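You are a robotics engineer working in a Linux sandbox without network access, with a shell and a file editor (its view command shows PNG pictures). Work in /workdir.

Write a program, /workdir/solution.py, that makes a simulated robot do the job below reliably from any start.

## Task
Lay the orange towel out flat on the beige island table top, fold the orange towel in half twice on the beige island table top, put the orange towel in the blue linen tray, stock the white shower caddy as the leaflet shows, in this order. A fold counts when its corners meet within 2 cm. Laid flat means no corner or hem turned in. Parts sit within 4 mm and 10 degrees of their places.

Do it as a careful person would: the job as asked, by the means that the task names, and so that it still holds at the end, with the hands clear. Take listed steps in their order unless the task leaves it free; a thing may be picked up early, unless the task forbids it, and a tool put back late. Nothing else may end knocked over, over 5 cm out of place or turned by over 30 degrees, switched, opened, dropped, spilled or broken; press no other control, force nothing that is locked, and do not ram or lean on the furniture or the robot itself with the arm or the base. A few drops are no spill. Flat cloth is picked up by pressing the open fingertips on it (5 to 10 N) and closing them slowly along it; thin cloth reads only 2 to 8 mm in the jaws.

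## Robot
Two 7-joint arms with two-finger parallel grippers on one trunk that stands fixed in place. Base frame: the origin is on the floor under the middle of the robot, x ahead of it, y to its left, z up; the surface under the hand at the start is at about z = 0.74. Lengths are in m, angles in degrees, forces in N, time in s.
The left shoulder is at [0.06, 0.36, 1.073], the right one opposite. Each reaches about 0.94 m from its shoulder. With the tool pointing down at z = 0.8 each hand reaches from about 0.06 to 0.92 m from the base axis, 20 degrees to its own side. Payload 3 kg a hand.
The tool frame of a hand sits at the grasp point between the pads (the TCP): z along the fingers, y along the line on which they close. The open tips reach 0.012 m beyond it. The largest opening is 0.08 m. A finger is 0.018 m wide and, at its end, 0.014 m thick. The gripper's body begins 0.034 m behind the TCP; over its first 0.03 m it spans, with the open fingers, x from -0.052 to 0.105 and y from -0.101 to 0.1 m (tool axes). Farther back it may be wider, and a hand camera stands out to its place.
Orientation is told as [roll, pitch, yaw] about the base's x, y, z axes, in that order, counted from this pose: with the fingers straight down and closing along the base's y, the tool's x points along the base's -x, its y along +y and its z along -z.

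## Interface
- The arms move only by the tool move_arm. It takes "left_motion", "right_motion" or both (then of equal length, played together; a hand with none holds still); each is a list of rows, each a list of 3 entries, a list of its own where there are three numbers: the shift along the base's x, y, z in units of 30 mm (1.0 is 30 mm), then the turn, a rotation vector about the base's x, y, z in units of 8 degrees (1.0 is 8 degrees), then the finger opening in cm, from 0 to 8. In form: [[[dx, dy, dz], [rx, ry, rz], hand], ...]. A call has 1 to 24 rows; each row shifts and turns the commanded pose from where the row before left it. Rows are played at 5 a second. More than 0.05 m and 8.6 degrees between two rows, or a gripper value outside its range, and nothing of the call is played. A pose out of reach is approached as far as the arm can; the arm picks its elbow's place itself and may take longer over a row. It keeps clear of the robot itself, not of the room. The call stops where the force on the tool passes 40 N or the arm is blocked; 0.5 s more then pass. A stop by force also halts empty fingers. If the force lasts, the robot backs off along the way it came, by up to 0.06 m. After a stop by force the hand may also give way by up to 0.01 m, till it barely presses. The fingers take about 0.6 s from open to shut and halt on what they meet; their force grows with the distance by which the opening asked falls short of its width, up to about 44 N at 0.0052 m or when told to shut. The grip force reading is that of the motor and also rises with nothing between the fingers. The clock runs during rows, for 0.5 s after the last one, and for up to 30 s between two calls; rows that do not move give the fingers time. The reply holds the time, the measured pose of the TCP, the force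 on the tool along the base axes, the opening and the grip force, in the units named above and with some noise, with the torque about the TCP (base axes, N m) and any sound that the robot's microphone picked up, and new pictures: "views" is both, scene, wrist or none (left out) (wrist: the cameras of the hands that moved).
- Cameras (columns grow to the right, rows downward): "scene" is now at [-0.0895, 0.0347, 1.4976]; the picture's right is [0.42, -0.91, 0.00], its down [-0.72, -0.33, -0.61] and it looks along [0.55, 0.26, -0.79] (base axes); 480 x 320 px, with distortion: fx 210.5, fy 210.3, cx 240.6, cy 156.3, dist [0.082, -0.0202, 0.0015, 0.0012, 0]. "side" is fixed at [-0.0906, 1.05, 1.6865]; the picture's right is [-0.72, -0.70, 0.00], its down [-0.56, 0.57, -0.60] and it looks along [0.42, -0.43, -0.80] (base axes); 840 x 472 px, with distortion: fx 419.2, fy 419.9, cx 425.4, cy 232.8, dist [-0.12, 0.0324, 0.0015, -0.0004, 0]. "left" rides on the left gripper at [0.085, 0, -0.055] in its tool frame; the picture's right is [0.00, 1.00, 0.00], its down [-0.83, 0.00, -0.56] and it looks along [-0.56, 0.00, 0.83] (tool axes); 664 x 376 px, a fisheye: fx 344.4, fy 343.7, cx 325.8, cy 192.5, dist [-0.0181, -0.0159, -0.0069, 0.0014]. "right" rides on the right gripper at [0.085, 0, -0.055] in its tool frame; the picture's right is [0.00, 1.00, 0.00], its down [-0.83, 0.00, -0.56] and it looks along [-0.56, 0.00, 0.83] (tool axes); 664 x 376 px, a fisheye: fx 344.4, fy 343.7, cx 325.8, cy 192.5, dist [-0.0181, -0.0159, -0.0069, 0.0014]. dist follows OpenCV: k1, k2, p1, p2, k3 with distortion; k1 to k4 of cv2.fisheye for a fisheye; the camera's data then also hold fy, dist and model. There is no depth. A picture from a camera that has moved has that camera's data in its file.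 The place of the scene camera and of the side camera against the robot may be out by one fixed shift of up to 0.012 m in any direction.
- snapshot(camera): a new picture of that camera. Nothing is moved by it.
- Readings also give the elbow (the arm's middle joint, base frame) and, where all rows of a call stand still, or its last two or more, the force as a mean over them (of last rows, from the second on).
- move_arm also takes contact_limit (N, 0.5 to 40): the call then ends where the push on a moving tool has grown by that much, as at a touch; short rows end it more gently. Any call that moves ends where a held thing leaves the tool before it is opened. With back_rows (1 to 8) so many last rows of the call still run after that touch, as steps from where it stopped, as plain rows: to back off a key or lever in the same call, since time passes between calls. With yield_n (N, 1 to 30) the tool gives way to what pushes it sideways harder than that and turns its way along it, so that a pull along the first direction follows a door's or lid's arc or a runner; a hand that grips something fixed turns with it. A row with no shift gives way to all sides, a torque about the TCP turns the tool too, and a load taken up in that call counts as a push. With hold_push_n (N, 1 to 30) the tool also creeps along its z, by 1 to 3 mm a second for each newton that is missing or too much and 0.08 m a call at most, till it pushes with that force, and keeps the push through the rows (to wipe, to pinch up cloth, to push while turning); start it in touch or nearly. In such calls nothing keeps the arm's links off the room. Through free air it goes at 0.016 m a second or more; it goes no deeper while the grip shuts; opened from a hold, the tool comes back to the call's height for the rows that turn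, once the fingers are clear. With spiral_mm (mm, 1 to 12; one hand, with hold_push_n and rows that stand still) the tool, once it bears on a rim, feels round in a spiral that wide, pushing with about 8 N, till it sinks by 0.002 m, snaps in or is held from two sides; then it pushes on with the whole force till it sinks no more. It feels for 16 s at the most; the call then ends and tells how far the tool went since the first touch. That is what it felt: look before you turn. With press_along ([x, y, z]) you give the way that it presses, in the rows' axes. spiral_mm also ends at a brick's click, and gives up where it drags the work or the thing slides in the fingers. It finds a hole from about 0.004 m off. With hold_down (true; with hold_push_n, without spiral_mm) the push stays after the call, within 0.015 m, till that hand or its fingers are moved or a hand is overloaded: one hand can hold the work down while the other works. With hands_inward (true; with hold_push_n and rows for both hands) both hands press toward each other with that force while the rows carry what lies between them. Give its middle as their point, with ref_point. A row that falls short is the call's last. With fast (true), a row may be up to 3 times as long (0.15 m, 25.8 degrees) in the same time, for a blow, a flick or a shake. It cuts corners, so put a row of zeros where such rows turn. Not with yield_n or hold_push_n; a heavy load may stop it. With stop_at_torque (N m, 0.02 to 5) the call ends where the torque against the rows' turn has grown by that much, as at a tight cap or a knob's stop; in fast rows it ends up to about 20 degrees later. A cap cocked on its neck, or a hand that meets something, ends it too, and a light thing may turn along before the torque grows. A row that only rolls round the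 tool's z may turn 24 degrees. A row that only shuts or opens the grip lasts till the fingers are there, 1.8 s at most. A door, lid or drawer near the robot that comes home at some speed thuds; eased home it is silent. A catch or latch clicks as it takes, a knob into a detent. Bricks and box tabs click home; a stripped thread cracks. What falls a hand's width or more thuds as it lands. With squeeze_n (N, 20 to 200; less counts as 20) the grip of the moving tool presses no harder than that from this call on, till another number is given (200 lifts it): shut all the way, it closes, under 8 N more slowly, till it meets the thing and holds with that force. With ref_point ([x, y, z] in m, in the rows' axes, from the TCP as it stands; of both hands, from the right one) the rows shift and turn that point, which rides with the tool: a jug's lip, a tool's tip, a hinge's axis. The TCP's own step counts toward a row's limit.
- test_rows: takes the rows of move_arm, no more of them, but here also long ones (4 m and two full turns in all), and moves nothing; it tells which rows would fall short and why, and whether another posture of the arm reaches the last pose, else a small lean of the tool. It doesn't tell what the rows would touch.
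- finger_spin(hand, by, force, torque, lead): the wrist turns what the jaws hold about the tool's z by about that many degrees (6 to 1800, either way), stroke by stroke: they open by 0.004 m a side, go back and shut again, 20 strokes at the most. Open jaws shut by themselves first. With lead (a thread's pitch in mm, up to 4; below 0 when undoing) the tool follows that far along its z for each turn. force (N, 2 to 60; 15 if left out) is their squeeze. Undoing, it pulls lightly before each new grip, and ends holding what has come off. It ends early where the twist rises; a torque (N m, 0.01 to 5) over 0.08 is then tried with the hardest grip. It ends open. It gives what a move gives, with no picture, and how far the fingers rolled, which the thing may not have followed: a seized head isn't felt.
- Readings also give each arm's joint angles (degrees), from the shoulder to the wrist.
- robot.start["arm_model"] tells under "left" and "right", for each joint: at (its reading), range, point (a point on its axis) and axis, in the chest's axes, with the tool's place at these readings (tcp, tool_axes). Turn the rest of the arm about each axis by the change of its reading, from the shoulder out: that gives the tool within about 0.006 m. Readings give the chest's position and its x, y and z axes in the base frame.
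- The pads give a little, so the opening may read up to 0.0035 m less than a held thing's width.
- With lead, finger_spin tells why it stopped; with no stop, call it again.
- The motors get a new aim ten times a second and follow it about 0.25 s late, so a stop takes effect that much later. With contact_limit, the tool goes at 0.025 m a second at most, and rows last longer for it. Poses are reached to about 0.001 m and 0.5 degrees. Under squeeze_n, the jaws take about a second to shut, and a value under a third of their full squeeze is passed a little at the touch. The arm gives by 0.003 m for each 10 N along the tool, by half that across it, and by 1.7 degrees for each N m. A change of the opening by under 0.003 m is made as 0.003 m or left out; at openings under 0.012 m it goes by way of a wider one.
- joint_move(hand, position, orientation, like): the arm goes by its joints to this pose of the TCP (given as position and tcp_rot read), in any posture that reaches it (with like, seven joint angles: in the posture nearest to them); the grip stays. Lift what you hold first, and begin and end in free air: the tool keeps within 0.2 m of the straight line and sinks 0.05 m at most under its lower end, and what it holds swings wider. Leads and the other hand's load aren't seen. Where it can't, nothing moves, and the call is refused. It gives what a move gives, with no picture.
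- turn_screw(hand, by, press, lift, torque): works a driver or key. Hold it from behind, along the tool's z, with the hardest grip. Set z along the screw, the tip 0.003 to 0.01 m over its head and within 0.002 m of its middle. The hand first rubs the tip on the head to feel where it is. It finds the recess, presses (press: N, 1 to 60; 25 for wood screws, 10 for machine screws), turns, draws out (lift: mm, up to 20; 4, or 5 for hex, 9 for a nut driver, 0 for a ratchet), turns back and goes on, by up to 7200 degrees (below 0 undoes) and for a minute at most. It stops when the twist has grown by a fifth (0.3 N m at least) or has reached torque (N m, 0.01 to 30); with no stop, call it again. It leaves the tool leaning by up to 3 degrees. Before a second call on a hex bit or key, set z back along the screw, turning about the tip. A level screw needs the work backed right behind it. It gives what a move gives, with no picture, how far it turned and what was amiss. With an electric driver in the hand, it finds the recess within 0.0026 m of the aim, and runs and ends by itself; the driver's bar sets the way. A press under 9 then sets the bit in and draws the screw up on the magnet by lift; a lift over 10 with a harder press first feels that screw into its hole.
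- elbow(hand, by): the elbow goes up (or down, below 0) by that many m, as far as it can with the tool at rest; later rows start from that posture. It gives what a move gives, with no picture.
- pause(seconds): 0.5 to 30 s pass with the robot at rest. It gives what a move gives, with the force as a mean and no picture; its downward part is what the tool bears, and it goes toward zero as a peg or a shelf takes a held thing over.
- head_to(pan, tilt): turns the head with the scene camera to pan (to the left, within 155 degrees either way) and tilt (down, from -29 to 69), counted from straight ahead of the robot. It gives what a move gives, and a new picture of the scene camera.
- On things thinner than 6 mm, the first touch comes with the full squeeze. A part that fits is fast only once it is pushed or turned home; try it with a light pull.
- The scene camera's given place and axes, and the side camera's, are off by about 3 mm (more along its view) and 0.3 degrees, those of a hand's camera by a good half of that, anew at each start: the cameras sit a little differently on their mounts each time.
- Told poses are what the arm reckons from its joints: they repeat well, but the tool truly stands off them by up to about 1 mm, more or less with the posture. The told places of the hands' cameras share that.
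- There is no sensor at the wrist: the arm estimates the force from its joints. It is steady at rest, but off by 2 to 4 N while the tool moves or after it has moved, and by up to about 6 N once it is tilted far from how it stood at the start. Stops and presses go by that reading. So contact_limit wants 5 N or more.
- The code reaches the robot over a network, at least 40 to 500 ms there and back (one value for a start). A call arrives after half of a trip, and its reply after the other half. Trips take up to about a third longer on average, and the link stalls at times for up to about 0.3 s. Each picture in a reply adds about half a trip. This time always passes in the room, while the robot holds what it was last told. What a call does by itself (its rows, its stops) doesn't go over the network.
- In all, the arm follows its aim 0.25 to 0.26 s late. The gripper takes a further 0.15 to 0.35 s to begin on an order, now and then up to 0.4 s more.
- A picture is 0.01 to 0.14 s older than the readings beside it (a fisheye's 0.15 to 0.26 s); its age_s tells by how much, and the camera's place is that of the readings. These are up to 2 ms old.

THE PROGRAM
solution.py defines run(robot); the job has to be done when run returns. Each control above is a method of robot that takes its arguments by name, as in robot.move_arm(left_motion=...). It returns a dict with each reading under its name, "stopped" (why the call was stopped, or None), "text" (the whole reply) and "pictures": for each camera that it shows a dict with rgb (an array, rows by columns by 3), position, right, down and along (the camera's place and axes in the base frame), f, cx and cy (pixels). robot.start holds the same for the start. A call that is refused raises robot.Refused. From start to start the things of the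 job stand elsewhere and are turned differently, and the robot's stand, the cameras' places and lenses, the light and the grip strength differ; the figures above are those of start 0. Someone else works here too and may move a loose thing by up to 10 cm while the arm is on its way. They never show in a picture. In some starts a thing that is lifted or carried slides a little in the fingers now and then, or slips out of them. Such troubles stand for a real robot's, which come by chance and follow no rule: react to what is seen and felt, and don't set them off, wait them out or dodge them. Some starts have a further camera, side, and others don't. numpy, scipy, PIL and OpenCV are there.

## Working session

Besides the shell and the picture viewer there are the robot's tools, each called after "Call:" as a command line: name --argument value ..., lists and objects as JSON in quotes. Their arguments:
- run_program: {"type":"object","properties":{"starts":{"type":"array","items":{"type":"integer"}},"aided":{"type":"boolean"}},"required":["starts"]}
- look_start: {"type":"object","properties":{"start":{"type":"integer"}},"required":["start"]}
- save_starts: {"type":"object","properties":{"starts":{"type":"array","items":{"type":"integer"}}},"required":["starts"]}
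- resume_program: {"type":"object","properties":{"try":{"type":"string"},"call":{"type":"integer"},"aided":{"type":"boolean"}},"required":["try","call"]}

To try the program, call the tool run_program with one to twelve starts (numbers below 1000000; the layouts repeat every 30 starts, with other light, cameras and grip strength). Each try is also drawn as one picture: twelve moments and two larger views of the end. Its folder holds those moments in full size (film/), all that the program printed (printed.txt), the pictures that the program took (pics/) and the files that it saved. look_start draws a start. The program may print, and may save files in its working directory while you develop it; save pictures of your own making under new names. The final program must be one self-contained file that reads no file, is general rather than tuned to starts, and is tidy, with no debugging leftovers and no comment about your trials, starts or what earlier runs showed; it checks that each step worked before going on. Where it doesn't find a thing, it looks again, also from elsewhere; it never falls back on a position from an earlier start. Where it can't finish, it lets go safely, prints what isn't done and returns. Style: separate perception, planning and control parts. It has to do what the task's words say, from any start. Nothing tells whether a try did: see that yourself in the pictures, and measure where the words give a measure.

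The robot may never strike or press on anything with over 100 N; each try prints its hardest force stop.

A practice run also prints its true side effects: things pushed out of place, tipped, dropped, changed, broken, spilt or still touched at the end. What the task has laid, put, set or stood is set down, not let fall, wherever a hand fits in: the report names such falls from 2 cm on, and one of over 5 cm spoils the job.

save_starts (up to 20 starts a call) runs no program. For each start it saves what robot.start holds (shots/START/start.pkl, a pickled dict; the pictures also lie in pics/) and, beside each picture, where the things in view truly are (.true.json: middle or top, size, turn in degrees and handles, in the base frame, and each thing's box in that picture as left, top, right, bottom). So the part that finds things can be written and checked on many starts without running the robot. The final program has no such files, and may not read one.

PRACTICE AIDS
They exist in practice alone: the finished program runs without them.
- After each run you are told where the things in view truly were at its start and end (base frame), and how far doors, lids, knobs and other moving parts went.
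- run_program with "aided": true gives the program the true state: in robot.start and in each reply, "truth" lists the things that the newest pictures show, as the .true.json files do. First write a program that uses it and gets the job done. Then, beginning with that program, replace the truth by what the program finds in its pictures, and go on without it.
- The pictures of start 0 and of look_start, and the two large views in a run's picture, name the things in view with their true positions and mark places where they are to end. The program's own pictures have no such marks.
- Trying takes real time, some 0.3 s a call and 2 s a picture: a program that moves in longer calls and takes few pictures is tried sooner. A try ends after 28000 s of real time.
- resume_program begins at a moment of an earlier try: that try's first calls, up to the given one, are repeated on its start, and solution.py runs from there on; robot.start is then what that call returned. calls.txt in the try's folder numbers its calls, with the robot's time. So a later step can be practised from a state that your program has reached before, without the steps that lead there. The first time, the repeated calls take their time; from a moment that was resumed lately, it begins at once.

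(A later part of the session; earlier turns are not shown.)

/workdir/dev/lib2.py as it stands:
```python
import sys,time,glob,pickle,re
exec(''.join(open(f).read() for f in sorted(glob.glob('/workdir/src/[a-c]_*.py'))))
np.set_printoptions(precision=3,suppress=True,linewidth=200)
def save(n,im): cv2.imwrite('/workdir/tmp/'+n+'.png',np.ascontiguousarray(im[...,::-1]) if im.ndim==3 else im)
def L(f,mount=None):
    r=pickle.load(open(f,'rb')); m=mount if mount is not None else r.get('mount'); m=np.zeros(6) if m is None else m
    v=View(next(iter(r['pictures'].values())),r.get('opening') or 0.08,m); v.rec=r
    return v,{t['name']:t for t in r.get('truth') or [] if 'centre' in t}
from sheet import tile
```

```bash
cd /workdir; cat src/a_head.py src/z_dev.py src/g_run.py; cat dev/full.py dev/raw.py
```

```text
"""Lay a towel flat, fold it twice, put it in the linen tray, then stock the shower caddy.

The file has four parts: what the things are like, perception (hand cameras only), planning (pure
geometry) and control (the arms, the skills and the job).  Lengths are in m, angles in degrees, and
places are in the robot's base frame.  A pose is a pair (position, rotation matrix).
"""
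import functools
import itertools
from collections import namedtuple

import cv2
import numpy as np
from scipy import ndimage, optimize
from scipy.spatial.transform import Rotation

# ======================================================================================================
# The things of the job and basic geometry
# ======================================================================================================

LEFT, RIGHT = "left", "right"
X, Y, Z = np.eye(3)
TABLE_Z = 0.74
BOARD_SIZE = np.array([0.30, 0.26, 0.01])
BOARD_Z = TABLE_Z + BOARD_SIZE[2]
TOWEL_LENGTH, TOWEL_WIDTH = 0.47, 0.30
TRAY_SIZE = np.array([0.33, 0.22])
TRAY_RIM_Z = TABLE_Z + 0.035
CADDY_SIZE = np.array([0.098, 0.194, 0.034])
CADDY_TOP_Z = BOARD_Z + CADDY_SIZE[2]
POCKET_DEPTH = 0.028
POCKET_PLAY = 0.001


class Trouble(Exception):
    """A step did not work out; the message says what was seen or felt."""


def unit(vector):
    return np.asarray(vector, float) / (norm(vector)[..., None] + 1e-12)


def norm(vector):
    return np.sqrt(np.einsum("...i,...i", vector, vector))


def turn(vector):
    """Rotation matrix of a rotation vector in degrees."""
    return Rotation.from_rotvec(np.radians(vector)).as_matrix()


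def turn_between(start, end):
    """Rotation vector, in degrees, that carries one rotation matrix into another."""
    return np.degrees(Rotation.from_matrix(end @ start.T).as_rotvec())


def heading(vector):
    return float(np.degrees(np.arctan2(vector[1], vector[0])))


def toward(angle):
    """Level unit vector with that heading."""
    return np.array([np.cos(np.radians(angle)), np.sin(np.radians(angle)), 0.0])


def wrap(angle, period=360.0):
    return (angle + period / 2) % period - period / 2


def at_height(point, z):
    return np.array([point[0], point[1], z], float)


def tool(yaw=0.0, pitch=0.0, roll=0.0):
    """Rotation of the tool frame, from the angles in which the robot tells it."""
    return Rotation.from_euler("xyz", [roll, pitch, yaw], degrees=True).as_matrix() @ np.diag([-1.0, 1.0, -1.0])


def compose(outer, inner):
    """The pose, told in the frame of the outer one, in the frame that the outer one is told in."""
    return outer[0] + outer[1] @ inner[0], outer[1] @ inner[1]


def inverse(pose):
    return -pose[1].T @ pose[0], pose[1].T


def carried(points, pose):
    return points @ pose[1].T + pose[0]


def raised(pose, height):
    return pose[0] + Z * height, pose[1]


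def lattice(*axes):
    return np.stack(np.meshgrid(*axes, indexing="ij"), -1)


class Solid:
    """A box, or a cylinder about its own z, given by its half sizes."""

    def __init__(self, centre, half, rotation=np.eye(3), round_=False):
        self.centre, self.half = np.asarray(centre, float), np.asarray(half, float)
        self.rotation, self.round = rotation, round_

    def placed(self, pose):
        return Solid(pose[0] + pose[1] @ self.centre, self.half, pose[1] @ self.rotation, self.round)

    def distance(self, points):
        """Signed distance of the points from the surface."""
        x, y, z = np.abs(np.tensordot(self.rotation.T, points - self.centre, (1, -1)))
        x, y = (np.hypot(x, y) - self.half[0], -np.inf) if self.round else (x - self.half[0], y - self.half[1])
        z = z - self.half[2]
        outside = np.sqrt(np.maximum(x, 0) ** 2 + np.maximum(y, 0) ** 2 + np.maximum(z, 0) ** 2)
        return outside + np.minimum(np.maximum(np.maximum(x, y), z), 0)


def clearance(points, solids):
    """Distance of each point from the nearest of the solids."""
    nearest = np.full(points.shape[:-1], np.inf)
    for solid in solids:
        nearest = np.minimum(nearest, solid.distance(points))
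    return nearest


def in_sight(points, eye, solids):
    """Which points have none of the solids between them and the eye."""
    seen, ways, lengths = np.ones(len(points), bool), unit(eye - points), norm(eye - points)
    for solid in solids:
        reach, ahead = norm(solid.half), ((solid.centre - points) * ways).sum(1)
        near = seen & (ahead > -reach) & (norm(points + ways * ahead[:, None] - solid.centre) < reach)
        if near.any():
            steps = np.arange(max(0.002, ahead[near].min() - reach), min(ahead[near].max() + reach, lengths.min()), 0.004)
            seen[near] = (solid.distance(points[near, None] + ways[near, None] * steps[:, None]) > 0).all(1)
    return seen


def rings(profile, count=24):
    """Points of a body of revolution, from (z, radius) pairs."""
    return np.array([toward(a) * r + Z * z for z, r in profile for a in np.arange(count) * 360 / count])


class Item:
    """A thing for the caddy.  Its frame sits in its middle, z up as it stands, x along its long side."""

    round = False
    trim = ()

    def __init__(self, name, colour, size, pocket):
        self.name, self.colour, self.size, self.pocket = name, colour, np.array(size), np.array(pocket)
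        self.height = size[2]

    def solids(self, pose):
        return [part.placed(pose) for part in self.parts]

    def reach_down(self, rotation):
        """How far the lowest point lies under the middle."""
        return -(self.skin @ rotation[2]).min()


class Bottle(Item):
    """A coloured cylinder with a shoulder, a white label round it and a white cap."""

    round = True
    rests = (np.eye(3), turn(90 * Y))
    symmetries = [turn(angle * Z) for angle in range(0, 360, 15)]

    def __init__(self, name, colour, width, height, cap, label, pocket):
        super().__init__(name, colour, (width, width, height), pocket)
        radius, foot, top = width / 2, -height / 2, height / 2
        neck = top - cap[1]
        self.top_width = cap[0]
        self.trim = [Solid(Z * (top - cap[1] / 2), (cap[0] / 2, cap[0] / 2, cap[1] / 2), round_=True)]
        self.parts = self.trim + [Solid(Z * (foot + neck) / 2, (radius, radius, (neck - foot) / 2), round_=True)]
        self.hull = rings([(foot, radius - 0.002), (foot + 0.003, radius - 0.0002), (neck - 0.009, radius - 0.0002),
                           (neck, cap[0] / 2 + 0.001)])
        self.skin = np.vstack([self.hull, rings([(0, radius), (top, cap[0] / 2)])])
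        low, high = foot + np.array(label)
        levels = (foot + 0.007, (foot + low) / 2, low - 0.004, low + 0.004, (low + high) / 2, high - 0.004, high + 0.004)
        self.spots = rings([(z, radius) for z in levels], 16)
        self.spot_normals = unit(self.spots * (1, 1, 0))
        self.spot_tinted = (self.spots[:, 2] < low) | (self.spots[:, 2] > high)


class Block(Item):
    """A coloured block with rounded edges that stands on a narrow side, perhaps with bristles on top."""

    rests = (np.eye(3), turn(90 * X), turn(90 * Y))

    def __init__(self, name, colour, size, rounding, bristles, pocket):
        super().__init__(name, colour, size, pocket)
        self.bristles, self.top_width = bristles, size[1]
        body = Solid(-Z * bristles / 2, (self.size - Z * bristles) / 2)
        if bristles:
            self.trim = [Solid(Z * (size[2] - bristles) / 2, (size[0] / 2 - 0.002, size[1] / 2 - 0.002, bristles / 2))]
        self.parts = [*self.trim, body]
        self.symmetries = [turn(180 * axis) for axis in (0 * Z, Z, X, Y)[:2 if bristles else 4]]
        signs = lattice(*[(-1, 1)] * 3).reshape(-1, 3)
        bulges = unit(lattice(*[(0, 1)] * 3).reshape(-1, 3)[1:]) * rounding
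        self.hull = (body.centre + signs[:, None] * (body.half - rounding + bulges)).reshape(-1, 3)
        self.skin = lattice(np.linspace(-1, 1, 5), (-1, 1), (-1, 0, 1)).reshape(-1, 3) * self.size / 2
        cells = lattice(*[(-1, -0.6, 0, 0.6, 1)] * 3).reshape(-1, 3)
        cells = cells[(np.abs(cells) == 1).sum(1) == 1]
        self.spots, self.spot_normals = body.centre + cells * body.half, np.trunc(cells)
        self.spot_tinted = np.ones(len(cells), bool)


# The leaflet's order.  Pockets are told from the caddy's middle: x to its back, y to its left.
ITEMS = (
    Bottle("green shampoo bottle", "green", 0.035, 0.095, (0.0245, 0.017), (0.037, 0.064), (0.023, 0.062)),
    Bottle("blue shower gel bottle", "blue", 0.035, 0.095, (0.0245, 0.017), (0.037, 0.064), (0.023, 0.0)),
    Bottle("orange lotion bottle", "orange", 0.035, 0.095, (0.0245, 0.017), (0.037, 0.064), (0.023, -0.062)),
    Bottle("purple deodorant bottle", "purple", 0.030, 0.075, (0.021, 0.017), (0.016, 0.044), (-0.027, 0.0)),
    Block("pink soap bar", "pink", (0.056, 0.022, 0.046), 0.005, 0.0, (-0.027, 0.058)),
    Block("yellow nail brush", "yellow", (0.062, 0.020, 0.046), 0.004, 0.012, (-0.027, -0.058)),
)

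CAMERA_PLACE = np.array([0.085, 0, -0.055])
CAMERA_AXES = np.array([[0, 1, 0], [-0.827, 0, -0.562], [-0.562, 0, 0.827]])


def frustum(*ends):
    """The corners, in the tool frame, of a part between two rectangles, each given as (z, x range, y range)."""
    return np.array([lattice(xs, ys, [z])[:, :, 0] for z, xs, ys in ends])


# A finger's pad, slope and root, with y counted outward from the pad's face.
FINGER = (frustum((0.012, (-0.009, 0.009), (0, 0.014)), (-0.007, (-0.009, 0.009), (0, 0.016))),
          frustum((-0.005, (-0.0105, 0.0105), (0.008, 0.016)), (-0.022, (-0.0105, 0.0105), (0.010, 0.027))),
          frustum((-0.022, (-0.0105, 0.0105), (0.008, 0.027)), (-0.034, (-0.0105, 0.0105), (0.008, 0.027))))
# The gripper's nose, body and plug, the camera and its bracket; then the flange and the room for the wrist.
HAND = (frustum((-0.034, (-0.02, 0.02), (-0.1, 0.1)), (-0.05, (-0.032, 0.032), (-0.102, 0.102))),
        frustum((-0.05, (-0.032, 0.032), (-0.102, 0.102)), (-0.1, (-0.032, 0.032), (-0.102, 0.102))),
        frustum((-0.043, (-0.052, -0.03), (-0.02, 0.02)), (-0.1, (-0.052, -0.03), (-0.02, 0.02))),
        frustum((-0.04, (0.07, 0.105), (-0.025, 0.025)), (-0.09, (0.07, 0.115), (-0.025, 0.025))),
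        frustum((-0.07, (0.03, 0.07), (-0.02, 0.02)), (-0.1, (0.03, 0.07), (-0.02, 0.02))))
WRIST = rings([(z, 0.056) for z in np.arange(-0.1, -0.17, -0.012)] + [(-0.17, 0.1), (-0.207, 0.138), (-0.24, 0.138)], 30)


def caddy_solid(caddy):
    """The caddy as a box; its pose is that of the middle of its top face."""
    return Solid(-Z * CADDY_SIZE[2] / 2, CADDY_SIZE / 2).placed(caddy)


def seat(item, caddy):
    """Pose of an item that sits home in its pocket."""
    local = at_height(item.pocket, item.height / 2 - POCKET_DEPTH)
    return caddy[0] + caddy[1] @ local, caddy[1] @ turn(90 * Z)



# ---------------- dev ----------------
import os, pickle, time, traceback, functools
np.set_printoptions(precision=3, suppress=True, linewidth=200)
_log = open('log.txt', 'w'); _T0 = time.time()
START = int(os.getcwd().split('start')[-1]) if 'start' in os.getcwd() else 0
def print(*a): _log.write(' '.join(str(x) for x in a) + '\n'); _log.flush()
class Spy:
    def __init__(s, r): s.r = r; s.start = r.start; s.Refused = r.Refused; s.n = 0; s.truth = {}; s.last = r.start; s.tag = ''
    def __getattr__(s, name):
        def call(**kw):
            out = getattr(s.r, name)(**kw); s.n += 1
            if 'time' in out and 'left_position' in out: s.last = out
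            if name in ('move_arm', 'joint_move'):
                hs = [h for h in ('left', 'right') if h + '_motion' in kw or kw.get('hand') == h]
                print(f'  {s.n} t={out["time"]:.0f}', name[0], {k: v for k, v in kw.items() if 'motion' not in k and name == 'move_arm'} or '',
                      *[f'{h[0]}: {out[h+"_position"]} {out[h+"_tcp_rot"]} F{out[h+"_ft_force"]} o={out[h+"_opening"]} j={[round(j) for j in out[h+"_joint angles"]]}' for h in hs], (out['stopped'] or '')[:90])
                extra = [l for l in out['text'].split('\n') if not l.startswith(('time', 'left_', 'right_', 'chest', 'head', 'stopped', 'truth', 'stops so')) and l.strip() and 'joints allow' not in l]
                if extra and not out['stopped']: print('    TEXT', ' | '.join(extra)[:300])
            if name == 'test_rows': print(f'  {s.n} test', out['text'][:200])
            if out.get('pictures'):
                cam = next(iter(out['pictures'])); tr = {t['name']: t for t in out.get('truth') or [] if 'centre' in t}; s.truth.update(tr)
                pickle.dump(dict(pictures=dict(out['pictures']), truth=out.get('truth'), opening=s.last.get(cam + '_opening'), reading={k: v for k, v in s.last.items() if k.startswith(('left', 'right'))}, mount=np.array(ARMS[0].mounts[cam]) if ARMS and cam in ('left', 'right') else None), open(f'snap_{s.n:03d}_{cam}_{s.tag}.pkl', 'wb'))
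                t = tr.get('orange towel')
                print(f'  {s.n} snap {cam} {s.tag}', *( [t['own_corners'], t['lies_open'], t['top_z']] if t and s.tag[:2] != 'c_' else []))
            return out
        return call
ARMS = []; SPY = []
def brief(v):
    if isinstance(v, Corner): return f"C({v.tip[:2]} {v.inward:.0f} {v.flaw:.0f})"
    if isinstance(v, Rectangle): return f'Rect(mid={v.middle[:2]} yaw={v.yaw:.1f} size={v.size*1000} ext={v.extent*1000} gaps={v.corner_gaps*1000} bulge={v.bulge*1000:.1f} whole={v.whole})'
    if isinstance(v, Outline): return f'Outline(mid={v.middle[:2]} area={v.area/0.141:.3f} hidden={v.hidden.sum()})'
    if isinstance(v, Item): return v.colour
    if isinstance(v, Table): return f'Table(edge={v.edge:.4f} lane={v.lane:.4f} {brief(v.tray)})'
    if isinstance(v, tuple) and len(v) == 2 and getattr(v[1], 'shape', 0) == (3, 3):
        return f'P({np.round(v[0],4).tolist()} z={np.round(v[1][:,2],2).tolist()} x={heading(v[1][:,0]):.1f})'
    if isinstance(v, dict): return '{' + ', '.join(f'{brief(k)}: {brief(x)}' for k, x in v.items()) + '}'
    if isinstance(v, (list, tuple)): return '[' + ', '.join(brief(x) for x in v[:8]) + ']'
    if isinstance(v, float): return f'{v:.4f}'
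    return str(v) if isinstance(v, (np.ndarray, str, int, type(None))) else type(v).__name__
def trace(cls, prefix=''):
    for name, f in list(vars(cls).items()):
        if callable(f) and not name.startswith('_') and not isinstance(f, staticmethod):
            def w(self, *a, _f=f, _n=name, **k):
                old = SPY[0].tag; SPY[0].tag = prefix + _n
                print(f'> {_n}', *map(brief, a), *[f'{x}={brief(y)}' for x, y in k.items()], f'real={time.time()-_T0:.0f}')
                try: r = _f(self, *a, **k)
                except Trouble as e: print(f'! {_n}: {e}'); raise
                finally: SPY[0].tag = old
                if r is not None: print(f'< {_n}', brief(r))
                return r
            setattr(cls, name, w)
_init = Arms.__init__
def _i(self, robot): _init(self, robot); ARMS.append(self)
Arms.__init__ = _i
trace(TowelWork)
if 'CaddyWork' in globals(): trace(CaddyWork, 'c_')
def rect(o):
    try: r = Rectangle(o); print('RECT', brief(r)); return r
    except Trouble as e: print('RECT none')
_real_run = globals().get('run')
def run(robot):
    spy = Spy(robot); SPY.append(spy)
    try: (globals().get('trial') or _real_run)(spy)
    except Exception: print(traceback.format_exc())
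    print('END', spy.last['time'], f'real={time.time()-_T0:.0f}')
def tru(item, pose):
    t = SPY[0].truth.get(item.name)
    return f' vs true {((pose[0]-t["centre"])*1e3).round(1)} t{t["tilt"]} y{t["yaw"]}' if t and pose is not None else ''
def spyfn(name, say):
    f = globals()[name]
    def w(*a, **k):
        t0 = time.process_time(); r = f(*a, **k); print(f'= {name}', say(r, *a, **k), f'cpu={time.process_time()-t0:.1f}'); return r
    globals()[name] = w
spyfn('refine_item', lambda r, it, *a: f'{it.colour} {brief(r)}{tru(it, r)}')
spyfn('held_pose', lambda r, it, p, g, *a: f'{it.colour} {"SAME" if r is p else "SLIP"} {brief(r)}{tru(it, r)}' + (f' shift {(g[1].T@(r[0]-p[0])*1e3).round(1)} turn {(g[1].T@turn_between(p[1], r[1])).round(1)}' if r else ''))
spyfn('pose_in_pocket', lambda r, it, c, *a: f'{it.colour} ' + (f'h={(r[0]-seat(it, c)[0])[2]*1e3:.1f} z={r[1][:,2].round(2)}' if r else 'None') + tru(it, seat(it, c)))
spyfn('fit_caddy', lambda r, c, *a, **k: (f'{brief(r[0])} moved {((r[0][0]-c[0])*1e3).round(1)} true {SPY[0].truth.get("white shower caddy", {}).get("centre")}' if r else 'None'))
spyfn('find_items', lambda r, *a: ''.join(f'\n=    {i.colour} {brief(p)}{tru(i, p)}' for i, p in r.items()))
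_brief = brief
def brief(v):
    if isinstance(v, Transfer): return f'T({v.item.colour} c={v.cost:.1f} {brief(v.grasp)} pick={ang(v.pick)} drop={ang(v.drop)})'
    if isinstance(v, Grasp): return f'G({(v.pose[0]*1e3).round(1)} w={v.width*1e3:.0f})'
    if isinstance(v, list) and v and isinstance(v[0], (Transfer, Grasp, Solid, View)): return f'[{len(v)}]'
    if isinstance(v, np.ndarray) and v.size > 9: return 'pts'
    return _brief(v)
def ang(p): return f'{p[0].round(4).tolist()}{np.round(Rotation.from_matrix(p[1]@tool()).as_euler("xyz", degrees=True)).astype(int).tolist()}'
# ======================================================================================================
# The job
# ======================================================================================================

def run(robot):
    """Do the job; print whatever part of it is left undone."""
    arms = Arms(robot)
    try:
        table = survey_table(arms)
    except Trouble as trouble:
        print(f"Nothing is done: {trouble}")
        return
    towel, caddy = TowelWork(arms, table), CaddyWork(arms, table)
    for step in (caddy.clear_lane, towel.do, caddy.do):
        try:
            step()
        except Trouble as trouble:
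            print(f"Not done: {trouble}")
    arms.withdraw({hand: table.rest(hand) for hand in INWARD})
_look = TowelWork.look
def look(self, *a, **k):
    o = _look(self, *a, **k); rect(o); print('CORNERS', [(c.tip[:2].round(3).tolist(), round(c.inward), round(c.flaw)) for c in o.corners()]); return o
TowelWork.look = look

LIMIT=[1e9]
_mv = Arms.move
def mv(self, *a, **k):
    if SPY[0].last['time'] > LIMIT[0]: raise RuntimeError('enough')
    return _mv(self, *a, **k)
Arms.move = mv
def guard(cls, name, secs):
    f = getattr(cls, name)
    def w(self): LIMIT[0] = SPY[0].last['time'] + secs; return f(self)
    setattr(cls, name, w)
guard(CaddyWork, 'clear_lane', 300); guard(TowelWork, "do", 640); guard(CaddyWork, 'do', 480)
import sys; sys.path.insert(0,'/workdir/dev')
from lib2 import *
# raw.py ncols W RUN_START:call ...
ims=[]; W=int(sys.argv[2])
for a in sys.argv[3:]:
    r,cs=a.split(':'); run,s=r.split('_')
    for c in cs.split(','):
        f=glob.glob(f'/workdir/runs/{run}_start{s}/snap_{int(c):03d}_*')[0]
        im=np.asarray(next(iter(pickle.load(open(f,'rb'))['pictures'].values()))['rgb']); im=np.ascontiguousarray(cv2.resize(im,(W,W*376//664),interpolation=cv2.INTER_AREA))
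        cv2.putText(im,f'{s}:{c}',(4,16),0,0.5,(0,0,255),2); ims.append(im)
save('a',tile(ims,int(sys.argv[1])))
```

```bash
cd /workdir; for d in runs/076*; do echo == $d; grep -E "^FLAP|^FLAT|^! (lay_tow|take_short)|^END" $d/log.txt | cut -c1-100; grep -E "snap .* look" $d/log.txt | cut -c1-150; done
```

```text
== runs/076_start330
FLAP [ 0.011  0.23  -0.113] [ 0.016 -0.096 -0.233]
FLAP [-0.019  0.208 -0.15 ] [-0.013 -0.094 -0.243]
! lay_toward_robot: the far hem does not lie straight
FLAP [-0.008  0.214 -0.14 ] [-0.003 -0.122 -0.236]
END 381.2 real=1376
  16 snap left look [[0.516, 0.32, 0.742], [0.643, 0.255, 0.752], [0.636, 0.3, 0.773], [0.398, 0.368, 0.743]] 0.24 0.806
  83 snap left look [[0.665, 0.162, 0.745], [0.685, 0.429, 0.75], [0.27, 0.451, 0.676], [0.28, 0.161, 0.689]] 0.8 0.771
  90 snap left look [[0.771, 0.156, 0.749], [0.784, 0.428, 0.75], [0.308, 0.455, 0.744], [0.301, 0.161, 0.743]] 0.98 0.766
  142 snap left look [[0.541, 0.392, 0.743], [0.434, 0.403, 0.757], [0.332, 0.175, 0.743], [0.319, 0.436, 0.758]] 0.33 0.807
  152 snap left look [[0.541, 0.392, 0.743], [0.434, 0.403, 0.757], [0.332, 0.175, 0.743], [0.319, 0.436, 0.758]] 0.33 0.807
== runs/076_start334
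FLAP [-0.01   0.221 -0.126] [-0.007 -0.116 -0.238]
! lay_toward_robot: the far hem does not lie straight
FLAP [ 0.005  0.222 -0.13 ] [-0.018 -0.111 -0.225]
FLAP [ 0.014  0.221 -0.124] [ 0.01  -0.066 -0.215]
END 382.7 real=1394
  16 snap left look [[0.516, 0.37, 0.742], [0.643, 0.305, 0.752], [0.636, 0.35, 0.773], [0.398, 0.418, 0.743]] 0.24 0.806
  98 snap left look [[0.554, 0.497, 0.746], [0.498, 0.246, 0.745], [0.318, 0.207, 0.76], [0.391, 0.478, 0.749]] 0.57 0.782
  108 snap left look [[0.554, 0.497, 0.746], [0.498, 0.246, 0.745], [0.318, 0.207, 0.76], [0.391, 0.478, 0.749]] 0.57 0.782
  161 snap left look [[0.292, 0.544, 0.743], [0.48, 0.458, 0.743], [0.629, 0.235, 0.743], [0.42, 0.251, 0.75]] 0.48 0.789
  163 snap left look [[0.292, 0.544, 0.743], [0.48, 0.458, 0.743], [0.629, 0.235, 0.743], [0.42, 0.251, 0.75]] 0.48 0.789
== runs/076_start336
FLAP [ 0.002  0.233 -0.113] [ 0.011 -0.063 -0.231]
FLAT 155.7
FLAP [ 0.03   0.197 -0.115] [ 0.002 -0.1   -0.239]
FLAT 308.3
END 382.2 real=1444
  16 snap left look [[0.516, 0.32, 0.742], [0.643, 0.256, 0.752], [0.635, 0.3, 0.773], [0.398, 0.368, 0.743]] 0.24 0.806
  83 snap left look [[0.675, 0.184, 0.743], [0.665, 0.468, 0.75], [0.266, 0.464, 0.676], [0.277, 0.172, 0.678]] 0.84 0.75
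  90 snap left look [[0.766, 0.159, 0.744], [0.762, 0.45, 0.75], [0.288, 0.441, 0.746], [0.297, 0.149, 0.743]] 0.98 0.75
  104 snap left look [[0.347, 0.216, 0.743], [0.523, 0.236, 0.778], [0.52, 0.397, 0.743], [0.522, 0.313, 0.742]] 0.29 0.799
  155 snap left look [[0.682, 0.182, 0.744], [0.665, 0.464, 0.751], [0.263, 0.453, 0.677], [0.278, 0.16, 0.682]] 0.85 0.751
  162 snap left look [[0.773, 0.163, 0.744], [0.758, 0.451, 0.751], [0.286, 0.429, 0.752], [0.301, 0.139, 0.743]] 0.99 0.752
  169 snap left look [[0.783, 0.158, 0.744], [0.769, 0.447, 0.751], [0.298, 0.429, 0.752], [0.311, 0.139, 0.743]] 0.99 0.752
  183 snap left look [[0.53, 0.225, 0.743], [0.661, 0.337, 0.743], [0.411, 0.327, 0.743], [0.437, 0.223, 0.752]] 0.3 0.796
== runs/076_start339
FLAP [ 0.013  0.213 -0.136] [-0.01  -0.082 -0.24 ]
FLAT 307.1
END 385.5 real=1365
  16 snap left look [[0.516, 0.32, 0.742], [0.643, 0.255, 0.752], [0.636, 0.3, 0.773], [0.398, 0.368, 0.743]] 0.24 0.806
  83 snap left look [[0.657, 0.164, 0.748], [0.663, 0.434, 0.752], [0.267, 0.468, 0.67], [0.275, 0.173, 0.661]] 0.78 0.759
  90 snap left look [[0.773, 0.156, 0.748], [0.777, 0.429, 0.753], [0.311, 0.46, 0.746], [0.305, 0.165, 0.743]] 0.95 0.76
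  106 snap left look [[0.574, 0.169, 0.745], [0.557, 0.462, 0.753], [0.334, 0.443, 0.755], [0.338, 0.151, 0.754]] 0.64 0.771
  129 snap left look [[0.67, 0.158, 0.75], [0.679, 0.434, 0.755], [0.279, 0.465, 0.688], [0.285, 0.167, 0.678]] 0.84 0.755
  136 snap left look [[0.759, 0.151, 0.749], [0.773, 0.437, 0.755], [0.306, 0.475, 0.743], [0.283, 0.178, 0.743]] 1.0 0.755
  143 snap left look [[0.769, 0.151, 0.748], [0.78, 0.438, 0.753], [0.317, 0.475, 0.743], [0.293, 0.179, 0.743]] 0.99 0.757
  159 snap left look [[0.429, 0.226, 0.747], [0.563, 0.205, 0.752], [0.566, 0.308, 0.748], [0.432, 0.304, 0.742]] 0.21 0.826
== runs/076_start340
FLAP [-0.01   0.218 -0.128] [-0.003 -0.068 -0.243]
! lay_toward_robot: the far hem does not lie straight
FLAP [-0.005  0.217 -0.132] [-0.002 -0.14  -0.226]
! lay_toward_robot: the far hem does not lie straight
END 380.8 real=1436
  16 snap left look [[0.616, 0.27, 0.742], [0.743, 0.205, 0.752], [0.736, 0.25, 0.773], [0.498, 0.318, 0.743]] 0.24 0.806
  96 snap left look [[0.643, 0.391, 0.743], [0.54, 0.176, 0.743], [0.407, 0.121, 0.743], [0.498, 0.37, 0.768]] 0.41 0.799
  106 snap left look [[0.643, 0.391, 0.743], [0.54, 0.176, 0.743], [0.407, 0.121, 0.743], [0.498, 0.37, 0.768]] 0.41 0.799
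  158 snap left look [[0.644, 0.374, 0.745], [0.531, 0.128, 0.748], [0.421, 0.118, 0.748], [0.415, 0.378, 0.758]] 0.46 0.794
  168 snap left look [[0.644, 0.374, 0.745], [0.531, 0.128, 0.748], [0.421, 0.118, 0.748], [0.415, 0.378, 0.758]] 0.46 0.794
== runs/076_start342
FLAP [ 0.001  0.2   -0.168] [-0.006 -0.067 -0.264]
FLAP [ 0.005  0.22  -0.134] [ 0.    -0.077 -0.208]
END 380.8 real=1450
  16 snap left look [[0.516, 0.32, 0.742], [0.643, 0.255, 0.752], [0.636, 0.3, 0.773], [0.398, 0.368, 0.743]] 0.24 0.806
  83 snap left look [[0.283, 0.359, 0.754], [0.282, 0.41, 0.69], [0.682, 0.437, 0.747], [0.663, 0.166, 0.743]] 0.65 0.778
  90 snap left look [[0.363, 0.377, 0.755], [0.299, 0.435, 0.743], [0.771, 0.425, 0.748], [0.738, 0.16, 0.745]] 0.72 0.776
  122 snap left look [[0.508, 0.355, 0.749], [0.391, 0.309, 0.75], [0.56, 0.305, 0.743], [0.524, 0.149, 0.745]] 0.34 0.784
  189 snap left look [[0.657, 0.175, 0.756], [0.398, 0.289, 0.743], [0.351, 0.475, 0.743], [0.365, 0.428, 0.755]] 0.47 0.785
== runs/076_start345
FLAP [ 0.004  0.225 -0.114] [-0.005 -0.085 -0.24 ]
FLAP [-0.014  0.205 -0.136] [-0.014 -0.106 -0.244]
! lay_toward_robot: the far hem does not lie straight
FLAP [ 0.009  0.221 -0.131] [ 0.002 -0.105 -0.248]
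END 381.2 real=1426
  16 snap left look [[0.516, 0.32, 0.742], [0.643, 0.255, 0.752], [0.636, 0.3, 0.773], [0.398, 0.368, 0.743]] 0.24 0.806
  83 snap left look [[0.424, 0.336, 0.743], [0.363, 0.524, 0.744], [0.395, 0.27, 0.745], [0.674, 0.178, 0.743]] 0.51 0.78
  137 snap left look [[0.326, 0.155, 0.744], [0.341, 0.431, 0.758], [0.514, 0.397, 0.743], [0.409, 0.403, 0.748]] 0.33 0.795
  147 snap left look [[0.326, 0.155, 0.744], [0.341, 0.431, 0.758], [0.514, 0.397, 0.743], [0.409, 0.403, 0.748]] 0.33 0.795
  200 snap left look [[0.67, 0.182, 0.743], [0.669, 0.448, 0.755], [0.271, 0.44, 0.672], [0.299, 0.315, 0.758]] 0.57 0.775
== runs/076_start348
FLAP [ 0.016  0.226 -0.11 ] [ 0.003 -0.098 -0.242]
FLAP [ 0.001  0.217 -0.137] [-0.001 -0.104 -0.235]
END 381.9 real=1349
  16 snap left look [[0.566, 0.27, 0.742], [0.693, 0.205, 0.752], [0.686, 0.25, 0.773], [0.448, 0.318, 0.743]] 0.24 0.806
  87 snap left look [[0.721, 0.148, 0.746], [0.57, 0.354, 0.743], [0.388, 0.502, 0.743], [0.304, 0.286, 0.732]] 0.66 0.776
  89 snap left look [[0.721, 0.148, 0.746], [0.57, 0.354, 0.743], [0.388, 0.502, 0.743], [0.304, 0.286, 0.732]] 0.66 0.776
  96 snap left look [[0.812, 0.1, 0.746], [0.659, 0.309, 0.743], [0.47, 0.502, 0.743], [0.376, 0.24, 0.743]] 0.74 0.77
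  147 snap left look [[0.711, 0.387, 0.748], [0.668, 0.117, 0.743], [0.31, 0.285, 0.732], [0.324, 0.354, 0.66]] 0.59 0.783
  154 snap left look [[0.809, 0.382, 0.749], [0.78, 0.116, 0.743], [0.406, 0.256, 0.748], [0.336, 0.323, 0.743]] 0.67 0.777
  171 snap left look [[0.792, 0.392, 0.747], [0.787, 0.12, 0.743], [0.405, 0.256, 0.748], [0.331, 0.322, 0.743]] 0.65 0.777
== runs/076_start351
FLAP [ 0.028  0.221 -0.099] [ 0.015 -0.083 -0.255]
FLAT 187.0
FLAP [ 0.028  0.221 -0.126] [ 0.01  -0.089 -0.243]
FLAT 378.1
END 382.1 real=1435
  13 snap left look [[0.566, 0.22, 0.742], [0.693, 0.156, 0.752], [0.685, 0.2, 0.773], [0.448, 0.268, 0.743]] 0.24 0.806
  81 snap left look [[0.312, 0.044, 0.729], [0.315, 0.34, 0.714], [0.764, 0.344, 0.754], [0.768, 0.057, 0.747]] 0.95 0.754
  88 snap left look [[0.349, 0.041, 0.743], [0.337, 0.335, 0.743], [0.811, 0.351, 0.749], [0.82, 0.057, 0.748]] 1.0 0.749
  102 snap left look [[0.587, 0.155, 0.744], [0.587, 0.161, 0.748], [0.551, 0.295, 0.743], [0.595, 0.187, 0.774]] 0.21 0.813
  169 snap left look [[0.753, 0.075, 0.743], [0.745, 0.361, 0.751], [0.309, 0.361, 0.713], [0.318, 0.065, 0.71]] 0.93 0.751
  176 snap left look [[0.814, 0.056, 0.744], [0.811, 0.347, 0.751], [0.339, 0.345, 0.748], [0.344, 0.053, 0.743]] 0.99 0.751
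== runs/076_start352
FLAP [-0.011  0.235 -0.12 ] [-0.001 -0.105 -0.238]
FLAT 249.6
END 249.6 real=768
  17 snap right look [[0.666, -0.03, 0.742], [0.793, -0.094, 0.752], [0.786, -0.05, 0.773], [0.548, 0.018, 0.743]] 0.24 0.806
  33 snap right look [[0.66, -0.184, 0.761], [0.638, -0.16, 0.781], [0.706, -0.117, 0.743], [0.422, -0.143, 0.739]] 0.29 0.833
  35 snap right look [[0.66, -0.184, 0.761], [0.638, -0.16, 0.781], [0.706, -0.117, 0.743], [0.422, -0.143, 0.739]] 0.29 0.833
  87 snap left look [[0.491, -0.202, 0.775], [0.481, 0.088, 0.757], [0.681, 0.101, 0.743], [0.658, -0.194, 0.748]] 0.54 0.789
  106 snap right look [[0.416, -0.203, 0.695], [0.408, 0.09, 0.694], [0.838, 0.092, 0.745], [0.843, -0.196, 0.746]] 0.87 0.75
  113 snap right look [[0.407, -0.198, 0.73], [0.404, 0.092, 0.734], [0.878, 0.094, 0.743], [0.877, -0.2, 0.746]] 0.98 0.749
  120 snap right look [[0.441, -0.2, 0.746], [0.435, 0.092, 0.748], [0.911, 0.099, 0.744], [0.914, -0.195, 0.747]] 1.0 0.749
  127 snap right look [[0.452, -0.2, 0.746], [0.447, 0.092, 0.748], [0.922, 0.098, 0.744], [0.924, -0.196, 0.747]] 0.99 0.749
== runs/076_start357
FLAP [ 0.013  0.223 -0.126] [ 0.013 -0.107 -0.233]
FLAT 163.9
END 163.9 real=537
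  17 snap right look [[0.666, -0.03, 0.742], [0.793, -0.094, 0.752], [0.786, -0.05, 0.773], [0.548, 0.018, 0.743]] 0.24 0.806
  72 snap right look [[0.39, -0.088, 0.717], [0.427, 0.078, 0.679], [0.827, 0.087, 0.748], [0.838, -0.195, 0.759]] 0.78 0.777
  79 snap right look [[0.409, -0.222, 0.724], [0.417, 0.07, 0.706], [0.863, 0.093, 0.747], [0.872, -0.202, 0.749]] 0.97 0.749
  86 snap right look [[0.439, -0.218, 0.743], [0.421, 0.076, 0.742], [0.896, 0.103, 0.748], [0.91, -0.191, 0.749]] 1.0 0.749
  93 snap right look [[0.453, -0.217, 0.743], [0.431, 0.077, 0.743], [0.907, 0.107, 0.748], [0.924, -0.187, 0.749]] 1.0 0.749
== runs/076_start359
FLAP [-0.044  0.228 -0.082] [ 0.001 -0.105 -0.239]
! lay_toward_robot: the far hem does not lie straight
FLAP [-0.005  0.228 -0.126] [-0.01  -0.094 -0.218]
! lay_toward_robot: the far hem does not lie straight
END 380.1 real=1110
  17 snap right look [[0.666, -0.03, 0.742], [0.793, -0.094, 0.752], [0.786, -0.05, 0.773], [0.548, 0.018, 0.743]] 0.24 0.806
  85 snap left look [[0.467, 0.086, 0.755], [0.477, -0.203, 0.761], [0.71, -0.174, 0.743], [0.693, 0.122, 0.743]] 0.62 0.769
  93 snap right look [[0.467, 0.086, 0.755], [0.477, -0.203, 0.761], [0.71, -0.174, 0.743], [0.693, 0.122, 0.743]] 0.62 0.769
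  145 snap left look [[0.559, 0.109, 0.743], [0.437, 0.114, 0.641], [0.483, -0.179, 0.755], [0.471, -0.118, 0.743]] 0.27 0.807
  147 snap left look [[0.559, 0.109, 0.743], [0.437, 0.114, 0.641], [0.483, -0.179, 0.755], [0.471, -0.118, 0.743]] 0.27 0.807
  155 snap right look [[0.559, 0.109, 0.743], [0.437, 0.114, 0.641], [0.483, -0.179, 0.755], [0.471, -0.118, 0.743]] 0.27 0.807
  167 snap right look [[0.559, 0.109, 0.743], [0.437, 0.114, 0.641], [0.483, -0.179, 0.755], [0.471, -0.118, 0.743]] 0.27 0.807
  179 snap right look [[0.559, 0.109, 0.743], [0.437, 0.114, 0.641], [0.483, -0.179, 0.755], [0.471, -0.118, 0.743]] 0.27 0.807
  191 snap right look [[0.559, 0.109, 0.743], [0.437, 0.114, 0.641], [0.483, -0.179, 0.755], [0.471, -0.118, 0.743]] 0.27 0.807
  203 snap right look [[0.559, 0.109, 0.743], [0.437, 0.114, 0.641], [0.483, -0.179, 0.755], [0.471, -0.118, 0.743]] 0.27 0.807
  215 snap right look [[0.559, 0.109, 0.743], [0.437, 0.114, 0.641], [0.483, -0.179, 0.755], [0.471, -0.118, 0.743]] 0.27 0.807
  227 snap right look [[0.559, 0.109, 0.743], [0.437, 0.114, 0.641], [0.483, -0.179, 0.755], [0.471, -0.118, 0.743]] 0.27 0.807
```

```bash
cd /workdir; ls runs | cut -c1-3 | uniq -c | awk '{printf "%s:%s ", $2, $1}'; echo; for d in runs/0[5-7]*; do if grep -q "^> do" $d/log.txt 2>/dev/null && ls $d | grep -q "_c_"; then echo $d $(grep -c "^! " $d/log.txt) $(grep -E "^Not done|^END|RuntimeError" $d/log.txt | cut -c1-90 | tr '\n' '|'); fi; done; cat dev/ev.sh; cat dev/y1.py
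```

```text
003:1 004:4 005:2 006:1 007:1 008:1 009:12 010:1 011:1 012:1 013:1 014:1 015:1 016:1 017:1 018:1 019:2 020:1 021:1 022:1 023:1 024:1 025:1 026:1 027:1 028:1 029:12 030:12 031:12 032:12 033:12 034:12 035:1 036:1 037:1 038:1 039:1 040:1 041:12 042:12 043:12 044:12 045:1 046:1 047:1 048:1 049:1 050:1 051:1 052:1 053:1 054:1 055:1 056:1 057:1 058:1 059:1 060:1 061:1 062:12 063:1 064:1 065:1 066:1 067:1 068:1 069:1 070:1 071:1 072:12 073:1 074:12 075:12 076:12 
runs/072_start241 5 if SPY[0].last['time'] > LIMIT[0]: raise RuntimeError('enough')|RuntimeError: enough|END 875.5 real=1889|
runs/072_start242 6 if SPY[0].last['time'] > LIMIT[0]: raise RuntimeError('enough')|RuntimeError: enough|END 798.7 real=1737|
runs/072_start244 0 END 571.9 real=1319|
runs/072_start247 4 if SPY[0].last['time'] > LIMIT[0]: raise RuntimeError('enough')|RuntimeError: enough|END 671.8 real=1701|
runs/072_start248 3 END 822.6 real=1867|
runs/072_start250 0 END 561.1 real=1267|
runs/072_start253 9 if SPY[0].last['time'] > LIMIT[0]: raise RuntimeError('enough')|RuntimeError: enough|END 655.7 real=1917|
runs/072_start261 2 if SPY[0].last['time'] > LIMIT[0]: raise RuntimeError('enough')|RuntimeError: enough|END 563.7 real=1803|
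runs/072_start263 3 if SPY[0].last['time'] > LIMIT[0]: raise RuntimeError('enough')|RuntimeError: enough|END 620.8 real=1710|
runs/072_start266 1 END 748.1 real=1839|
runs/072_start268 2 if SPY[0].last['time'] > LIMIT[0]: raise RuntimeError('enough')|RuntimeError: enough|END 635.2 real=1763|
runs/074_start270 2 if SPY[0].last['time'] > LIMIT[0]: raise RuntimeError('enough')|RuntimeError: enough|END 686.8 real=2210|
runs/074_start273 0 END 634.9 real=1473|
runs/074_start275 0 END 807.7 real=1748|
runs/074_start276 8 if SPY[0].last['time'] > LIMIT[0]: raise RuntimeError('enough')|RuntimeError: enough|END 688.2 real=2408|
runs/074_start279 0 END 544.9 real=1252|
runs/074_start281 3 if SPY[0].last['time'] > LIMIT[0]: raise RuntimeError('enough')|RuntimeError: enough|END 744.7 real=2388|
runs/074_start282 4 if SPY[0].last['time'] > LIMIT[0]: raise RuntimeError('enough')|RuntimeError: enough|END 679.6 real=2185|
runs/074_start284 7 if SPY[0].last['time'] > LIMIT[0]: raise RuntimeError('enough')|RuntimeError: enough|END 745.4 real=2565|
runs/074_start285 6 if SPY[0].last['time'] > LIMIT[0]: raise RuntimeError('enough')|RuntimeError: enough|END 687.2 real=2288|
runs/074_start286 5 if SPY[0].last['time'] > LIMIT[0]: raise RuntimeError('enough')|RuntimeError: enough|END 684.9 real=2300|
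runs/074_start288 4 if SPY[0].last['time'] > LIMIT[0]: raise RuntimeError('enough')|RuntimeError: enough|END 680.0 real=2255|
runs/074_start289 3 END 682.8 real=1618|
#!/bin/bash
# ev.sh RUN [starts]: troubles with the robot's time
cd /workdir; for d in runs/$1_start*; do s=${d##*start}; if [ -n "$2" ] && [[ ",$2," != *",$s,"* ]]; then continue; fi; echo "== $s"
awk '/ t=[0-9]+ /{match($0,/t=[0-9]+/); t=substr($0,RSTART+2,RLENGTH-2)} /^(Look|Begin|Laying|Not|The |END|RuntimeError|[A-Za-z]*Error)/{print t": "$0} /^> (do|clear_lane|fold|put_in_tray|take_diagonal|take_corners) /{printf "%s:%s ", t, $2}' $d/log.txt | cut -c1-${3:-200}; done
TROUBLES=[0]
_lg = CaddyWork.let_go
def lg(self):
    _lg(self); TROUBLES[0]+=1
    if TROUBLES[0]>=6 or SPY[0].last['time']>480: raise RuntimeError('enough')
CaddyWork.let_go = lg
def trial(robot):
    arms = Arms(robot); table = survey_table(arms); print(brief(table))
    c = CaddyWork(arms, table); c.clear_lane()
    sv = c.survey; first=[1]
    c.survey = lambda: first.pop() if first else sv()
    c.do(); arms.withdraw({hand: table.rest(hand) for hand in INWARD})
```

```bash
cd /workdir; sed -n '/snap right look/,$p' runs/076_start359/log.txt | awk '/^  14[5-9]|^  15[0-9]|^  16[0-9]/ || f {f=1; print} /^  169 /{exit}' | cut -c1-220; python dev/raw.py 2 600 076_359:155,145
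```

```text
  145 snap left look [[0.559, 0.109, 0.743], [0.437, 0.114, 0.641], [0.483, -0.179, 0.755], [0.471, -0.118, 0.743]] 0.27 0.807
  146 t=239 m  l: [0.4779, -0.0804, 1.1391] [0.3, 23.1, -90.0] F[-1.6, 2.4, -1.3] o=0.0799 j=[54, 21, -3, 78, -14, 98, -39] r: [0.5754, -0.3783, 1.0199] [-0.1, 0.0, 45.1] F[-0.7, -0.5, 0.7] o=0.0799 j=[16, -2, -18, 129, 
  147 snap left look [[0.559, 0.109, 0.743], [0.437, 0.114, 0.641], [0.483, -0.179, 0.755], [0.471, -0.118, 0.743]] 0.27 0.807
< look Outline(mid=[ 0.477 -0.013] area=0.221 hidden=119)
RECT Rect(mid=[0.488 0.005] yaw=3.9 size=[ 89.405 293.036] ext=[157.362 339.5  ] gaps=[5.875 5.201 0.578 5.842] bulge=39.1 whole=False)
CORNERS [([0.556, 0.111], 159, 12), ([0.448, -0.15], 35, 19), ([0.539, -0.134], 161, 72), ([0.494, -0.18], 76, 78), ([0.399, 0.108], -3, 99), ([0.42, 0.046], 34, 110)]
! lay_toward_robot: the far hem does not lie straight
Laying the towel flat, once more: the far hem does not lie straight
> gather real=865
  148 t=241 m  l: [0.4779, -0.0805, 1.1391] [0.3, 23.1, -90.0] F[-1.6, 2.4, -1.4] o=0.0799 j=[54, 21, -3, 78, -14, 98, -39] 
  149 t=242 m  l: [0.4779, -0.0805, 1.1391] [0.3, 23.1, -90.0] F[-1.6, 2.4, -1.3] o=0.0799 j=[54, 21, -3, 78, -14, 98, -39] 
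  150 t=244 j  l: [0.5751, 0.282, 1.0198] [-0.1, 0.1, -45.1] F[0.3, -1.5, -0.8] o=0.0799 j=[28, -1, -19, 128, 0, 53, -36] 
  151 t=245 m  r: [0.5754, -0.3783, 1.0199] [-0.2, 0.0, 45.1] F[0.4, 1.0, -1.9] o=0.0799 j=[16, -2, -18, 129, -1, 53, -46] 
  152 t=246 m  r: [0.5754, -0.3784, 1.0199] [-0.1, 0.0, 45.1] F[0.3, 1.0, -1.9] o=0.0799 j=[16, -2, -18, 129, -1, 53, -46] 
  153 t=247 j  r: [0.5761, -0.3783, 1.0201] [-0.2, 0.0, 45.1] F[-0.3, -0.4, -1.9] o=0.0799 j=[34, -2, -36, 129, -2, 53, -46] 
> find real=878
> look [ 0.675 -0.028  0.   ] real=878
  154 t=251 m  l: [0.5752, 0.2813, 1.0201] [0.2, -0.3, -45.2] F[0.9, -0.6, -0.7] o=0.0799 j=[28, -1, -19, 128, -1, 53, -36] r: [0.6749, -0.0354, 1.1442] [0.2, 14.1, 89.9] F[0.6, -0.4, -2.9] o=0.0799 j=[45, 36, -23, 58, 1
  155 snap right look [[0.559, 0.109, 0.743], [0.437, 0.114, 0.641], [0.483, -0.179, 0.755], [0.471, -0.118, 0.743]] 0.27 0.807
< look Outline(mid=[0.481 0.006] area=0.241 hidden=0)
RECT Rect(mid=[0.487 0.013] yaw=5.2 size=[ 97.73  300.855] ext=[159.674 369.302] gaps=[0.631 9.347 6.239 3.831] bulge=41.2 whole=True)
CORNERS [([0.561, 0.109], 160, 10), ([0.401, 0.116], -21, 21), ([0.427, 0.18], -42, 23), ([0.453, -0.149], 36, 43), ([0.495, -0.178], 76, 70), ([0.481, 0.19], -100, 78), ([0.54, -0.133], 161, 80), ([0.411, 0.064], 16, 11
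< find Outline(mid=[0.481 0.006] area=0.241 hidden=0)
> take_hold Outline(mid=[0.481 0.006] area=0.241 hidden=0) False real=885
  156 t=254 m  r: [0.5749, -0.3771, 1.0197] [0.0, 0.0, 45.1] F[1.0, -1.5, 0.2] o=0.0799 j=[38, -3, -39, 129, -2, 53, -46] 
> pinch_corner left C([0.561 0.109] 160 10) gently=False real=891
  157 test every row is in reach
> pinch {left: P([0.5293, 0.1212, 0.755] z=[0.0, 0.0, -1.0] x=-20.2)} gently=False real=892
> pressing_height 1 real=892
< pressing_height 0.7581
  158 t=259 m  l: [0.53, 0.1225, 0.8176] [-0.1, 0.2, 160.1] F[-1.5, 0.1, 0.3] o=0.055 j=[32, 22, -5, 132, 4, 26, -176] 
  159 t=260 m  l: [0.5314, 0.1213, 0.8099] [-0.6, 0.5, 160.2] F[-0.6, 0.0, -0.8] o=0.055 j=[33, 24, -5, 131, 3, 25, -175] stopped in row 1 (left hand): the force on the tool passed its limit at 40 N (the readings
! pinch: stopped in row 1 (left hand): the force on the tool passed its limit at 40 N (the readings are from after the stop); the commanded pose is now the measured one
! pinch_corner: stopped in row 1 (left hand): the force on the tool passed its limit at 40 N (the readings are from after the stop); the commanded pose is now the measured one
! take_hold: stopped in row 1 (left hand): the force on the tool passed its limit at 40 N (the readings are from after the stop); the commanded pose is now the measured one
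Laying the towel flat, once more: stopped in row 1 (left hand): the force on the tool passed its limit at 40 N (the readings are from after the stop); the commanded pose is now the measured one
> gather real=902
  160 t=261 m  l: [0.5313, 0.1213, 0.8104] [-0.3, 0.7, 160.2] F[-0.8, -0.3, -0.5] o=0.0799 j=[32, 24, -5, 132, 4, 24, -175] 
  161 t=263 m  l: [0.5314, 0.1214, 0.949] [-0.1, 0.7, 160.2] F[-0.1, -0.5, 0.3] o=0.0799 j=[31, 6, -4, 131, 0, 42, -173] 
  162 t=267 j  l: [0.575, 0.2814, 1.0196] [-0.1, -0.1, -44.8] F[-0.5, -1.4, 0.2] o=0.0799 j=[23, -1, -14, 128, 0, 53, -36] 
  163 t=268 m  r: [0.5749, -0.3778, 1.0204] [0.0, 0.0, 45.1] F[-1.3, -2.0, 0.6] o=0.0799 j=[37, -3, -39, 129, -2, 53, -46] 
  164 t=269 m  r: [0.5749, -0.3778, 1.0204] [0.0, 0.0, 45.1] F[-1.3, -2.0, 0.6] o=0.0799 j=[38, -3, -39, 129, -2, 53, -46] 
  165 t=270 j  r: [0.5749, -0.3778, 1.0204] [0.0, 0.0, 45.1] F[-1.3, -2.1, 0.6] o=0.0799 j=[37, -3, -39, 129, -2, 53, -46] 
> find real=921
> look [ 0.675 -0.028  0.   ] real=921
  166 t=272 m  l: [0.5755, 0.2811, 1.0199] [0.0, -0.1, -44.9] F[-0.8, -0.5, -0.8] o=0.0799 j=[23, -1, -14, 128, 0, 53, -36] r: [0.676, -0.035, 1.144] [-0.2, 14.1, 89.7] F[-0.8, -0.8, -0.2] o=0.0799 j=[43, 36, -19, 58, -2
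  167 snap right look [[0.559, 0.109, 0.743], [0.437, 0.114, 0.641], [0.483, -0.179, 0.755], [0.471, -0.118, 0.743]] 0.27 0.807
< look Outline(mid=[0.483 0.006] area=0.241 hidden=0)
RECT Rect(mid=[0.489 0.013] yaw=4.7 size=[ 97.72  300.931] ext=[158.915 368.888] gaps=[1.043 9.714 6.463 2.846] bulge=40.7 whole=True)
CORNERS [([0.563, 0.109], 159, 7), ([0.43, 0.18], -44, 19), ([0.404, 0.117], -21, 28), ([0.454, -0.149], 36, 43), ([0.54, -0.134], 160, 77), ([0.485, 0.189], -101, 82), ([0.498, -0.178], 80, 104), ([0.414, 0.065], 14, 12
< find Outline(mid=[0.483 0.006] area=0.241 hidden=0)
> take_hold Outline(mid=[0.483 0.006] area=0.241 hidden=0) False real=927
  168 t=275 m  r: [0.5749, -0.3777, 1.0201] [0.5, -0.3, 45.1] F[-1.4, 0.9, 0.0] o=0.0799 j=[33, -2, -35, 129, -1, 53, -46] 
> pinch_corner left C([0.563 0.109] 159 7) gently=False real=931
  169 test every row is in reach
```

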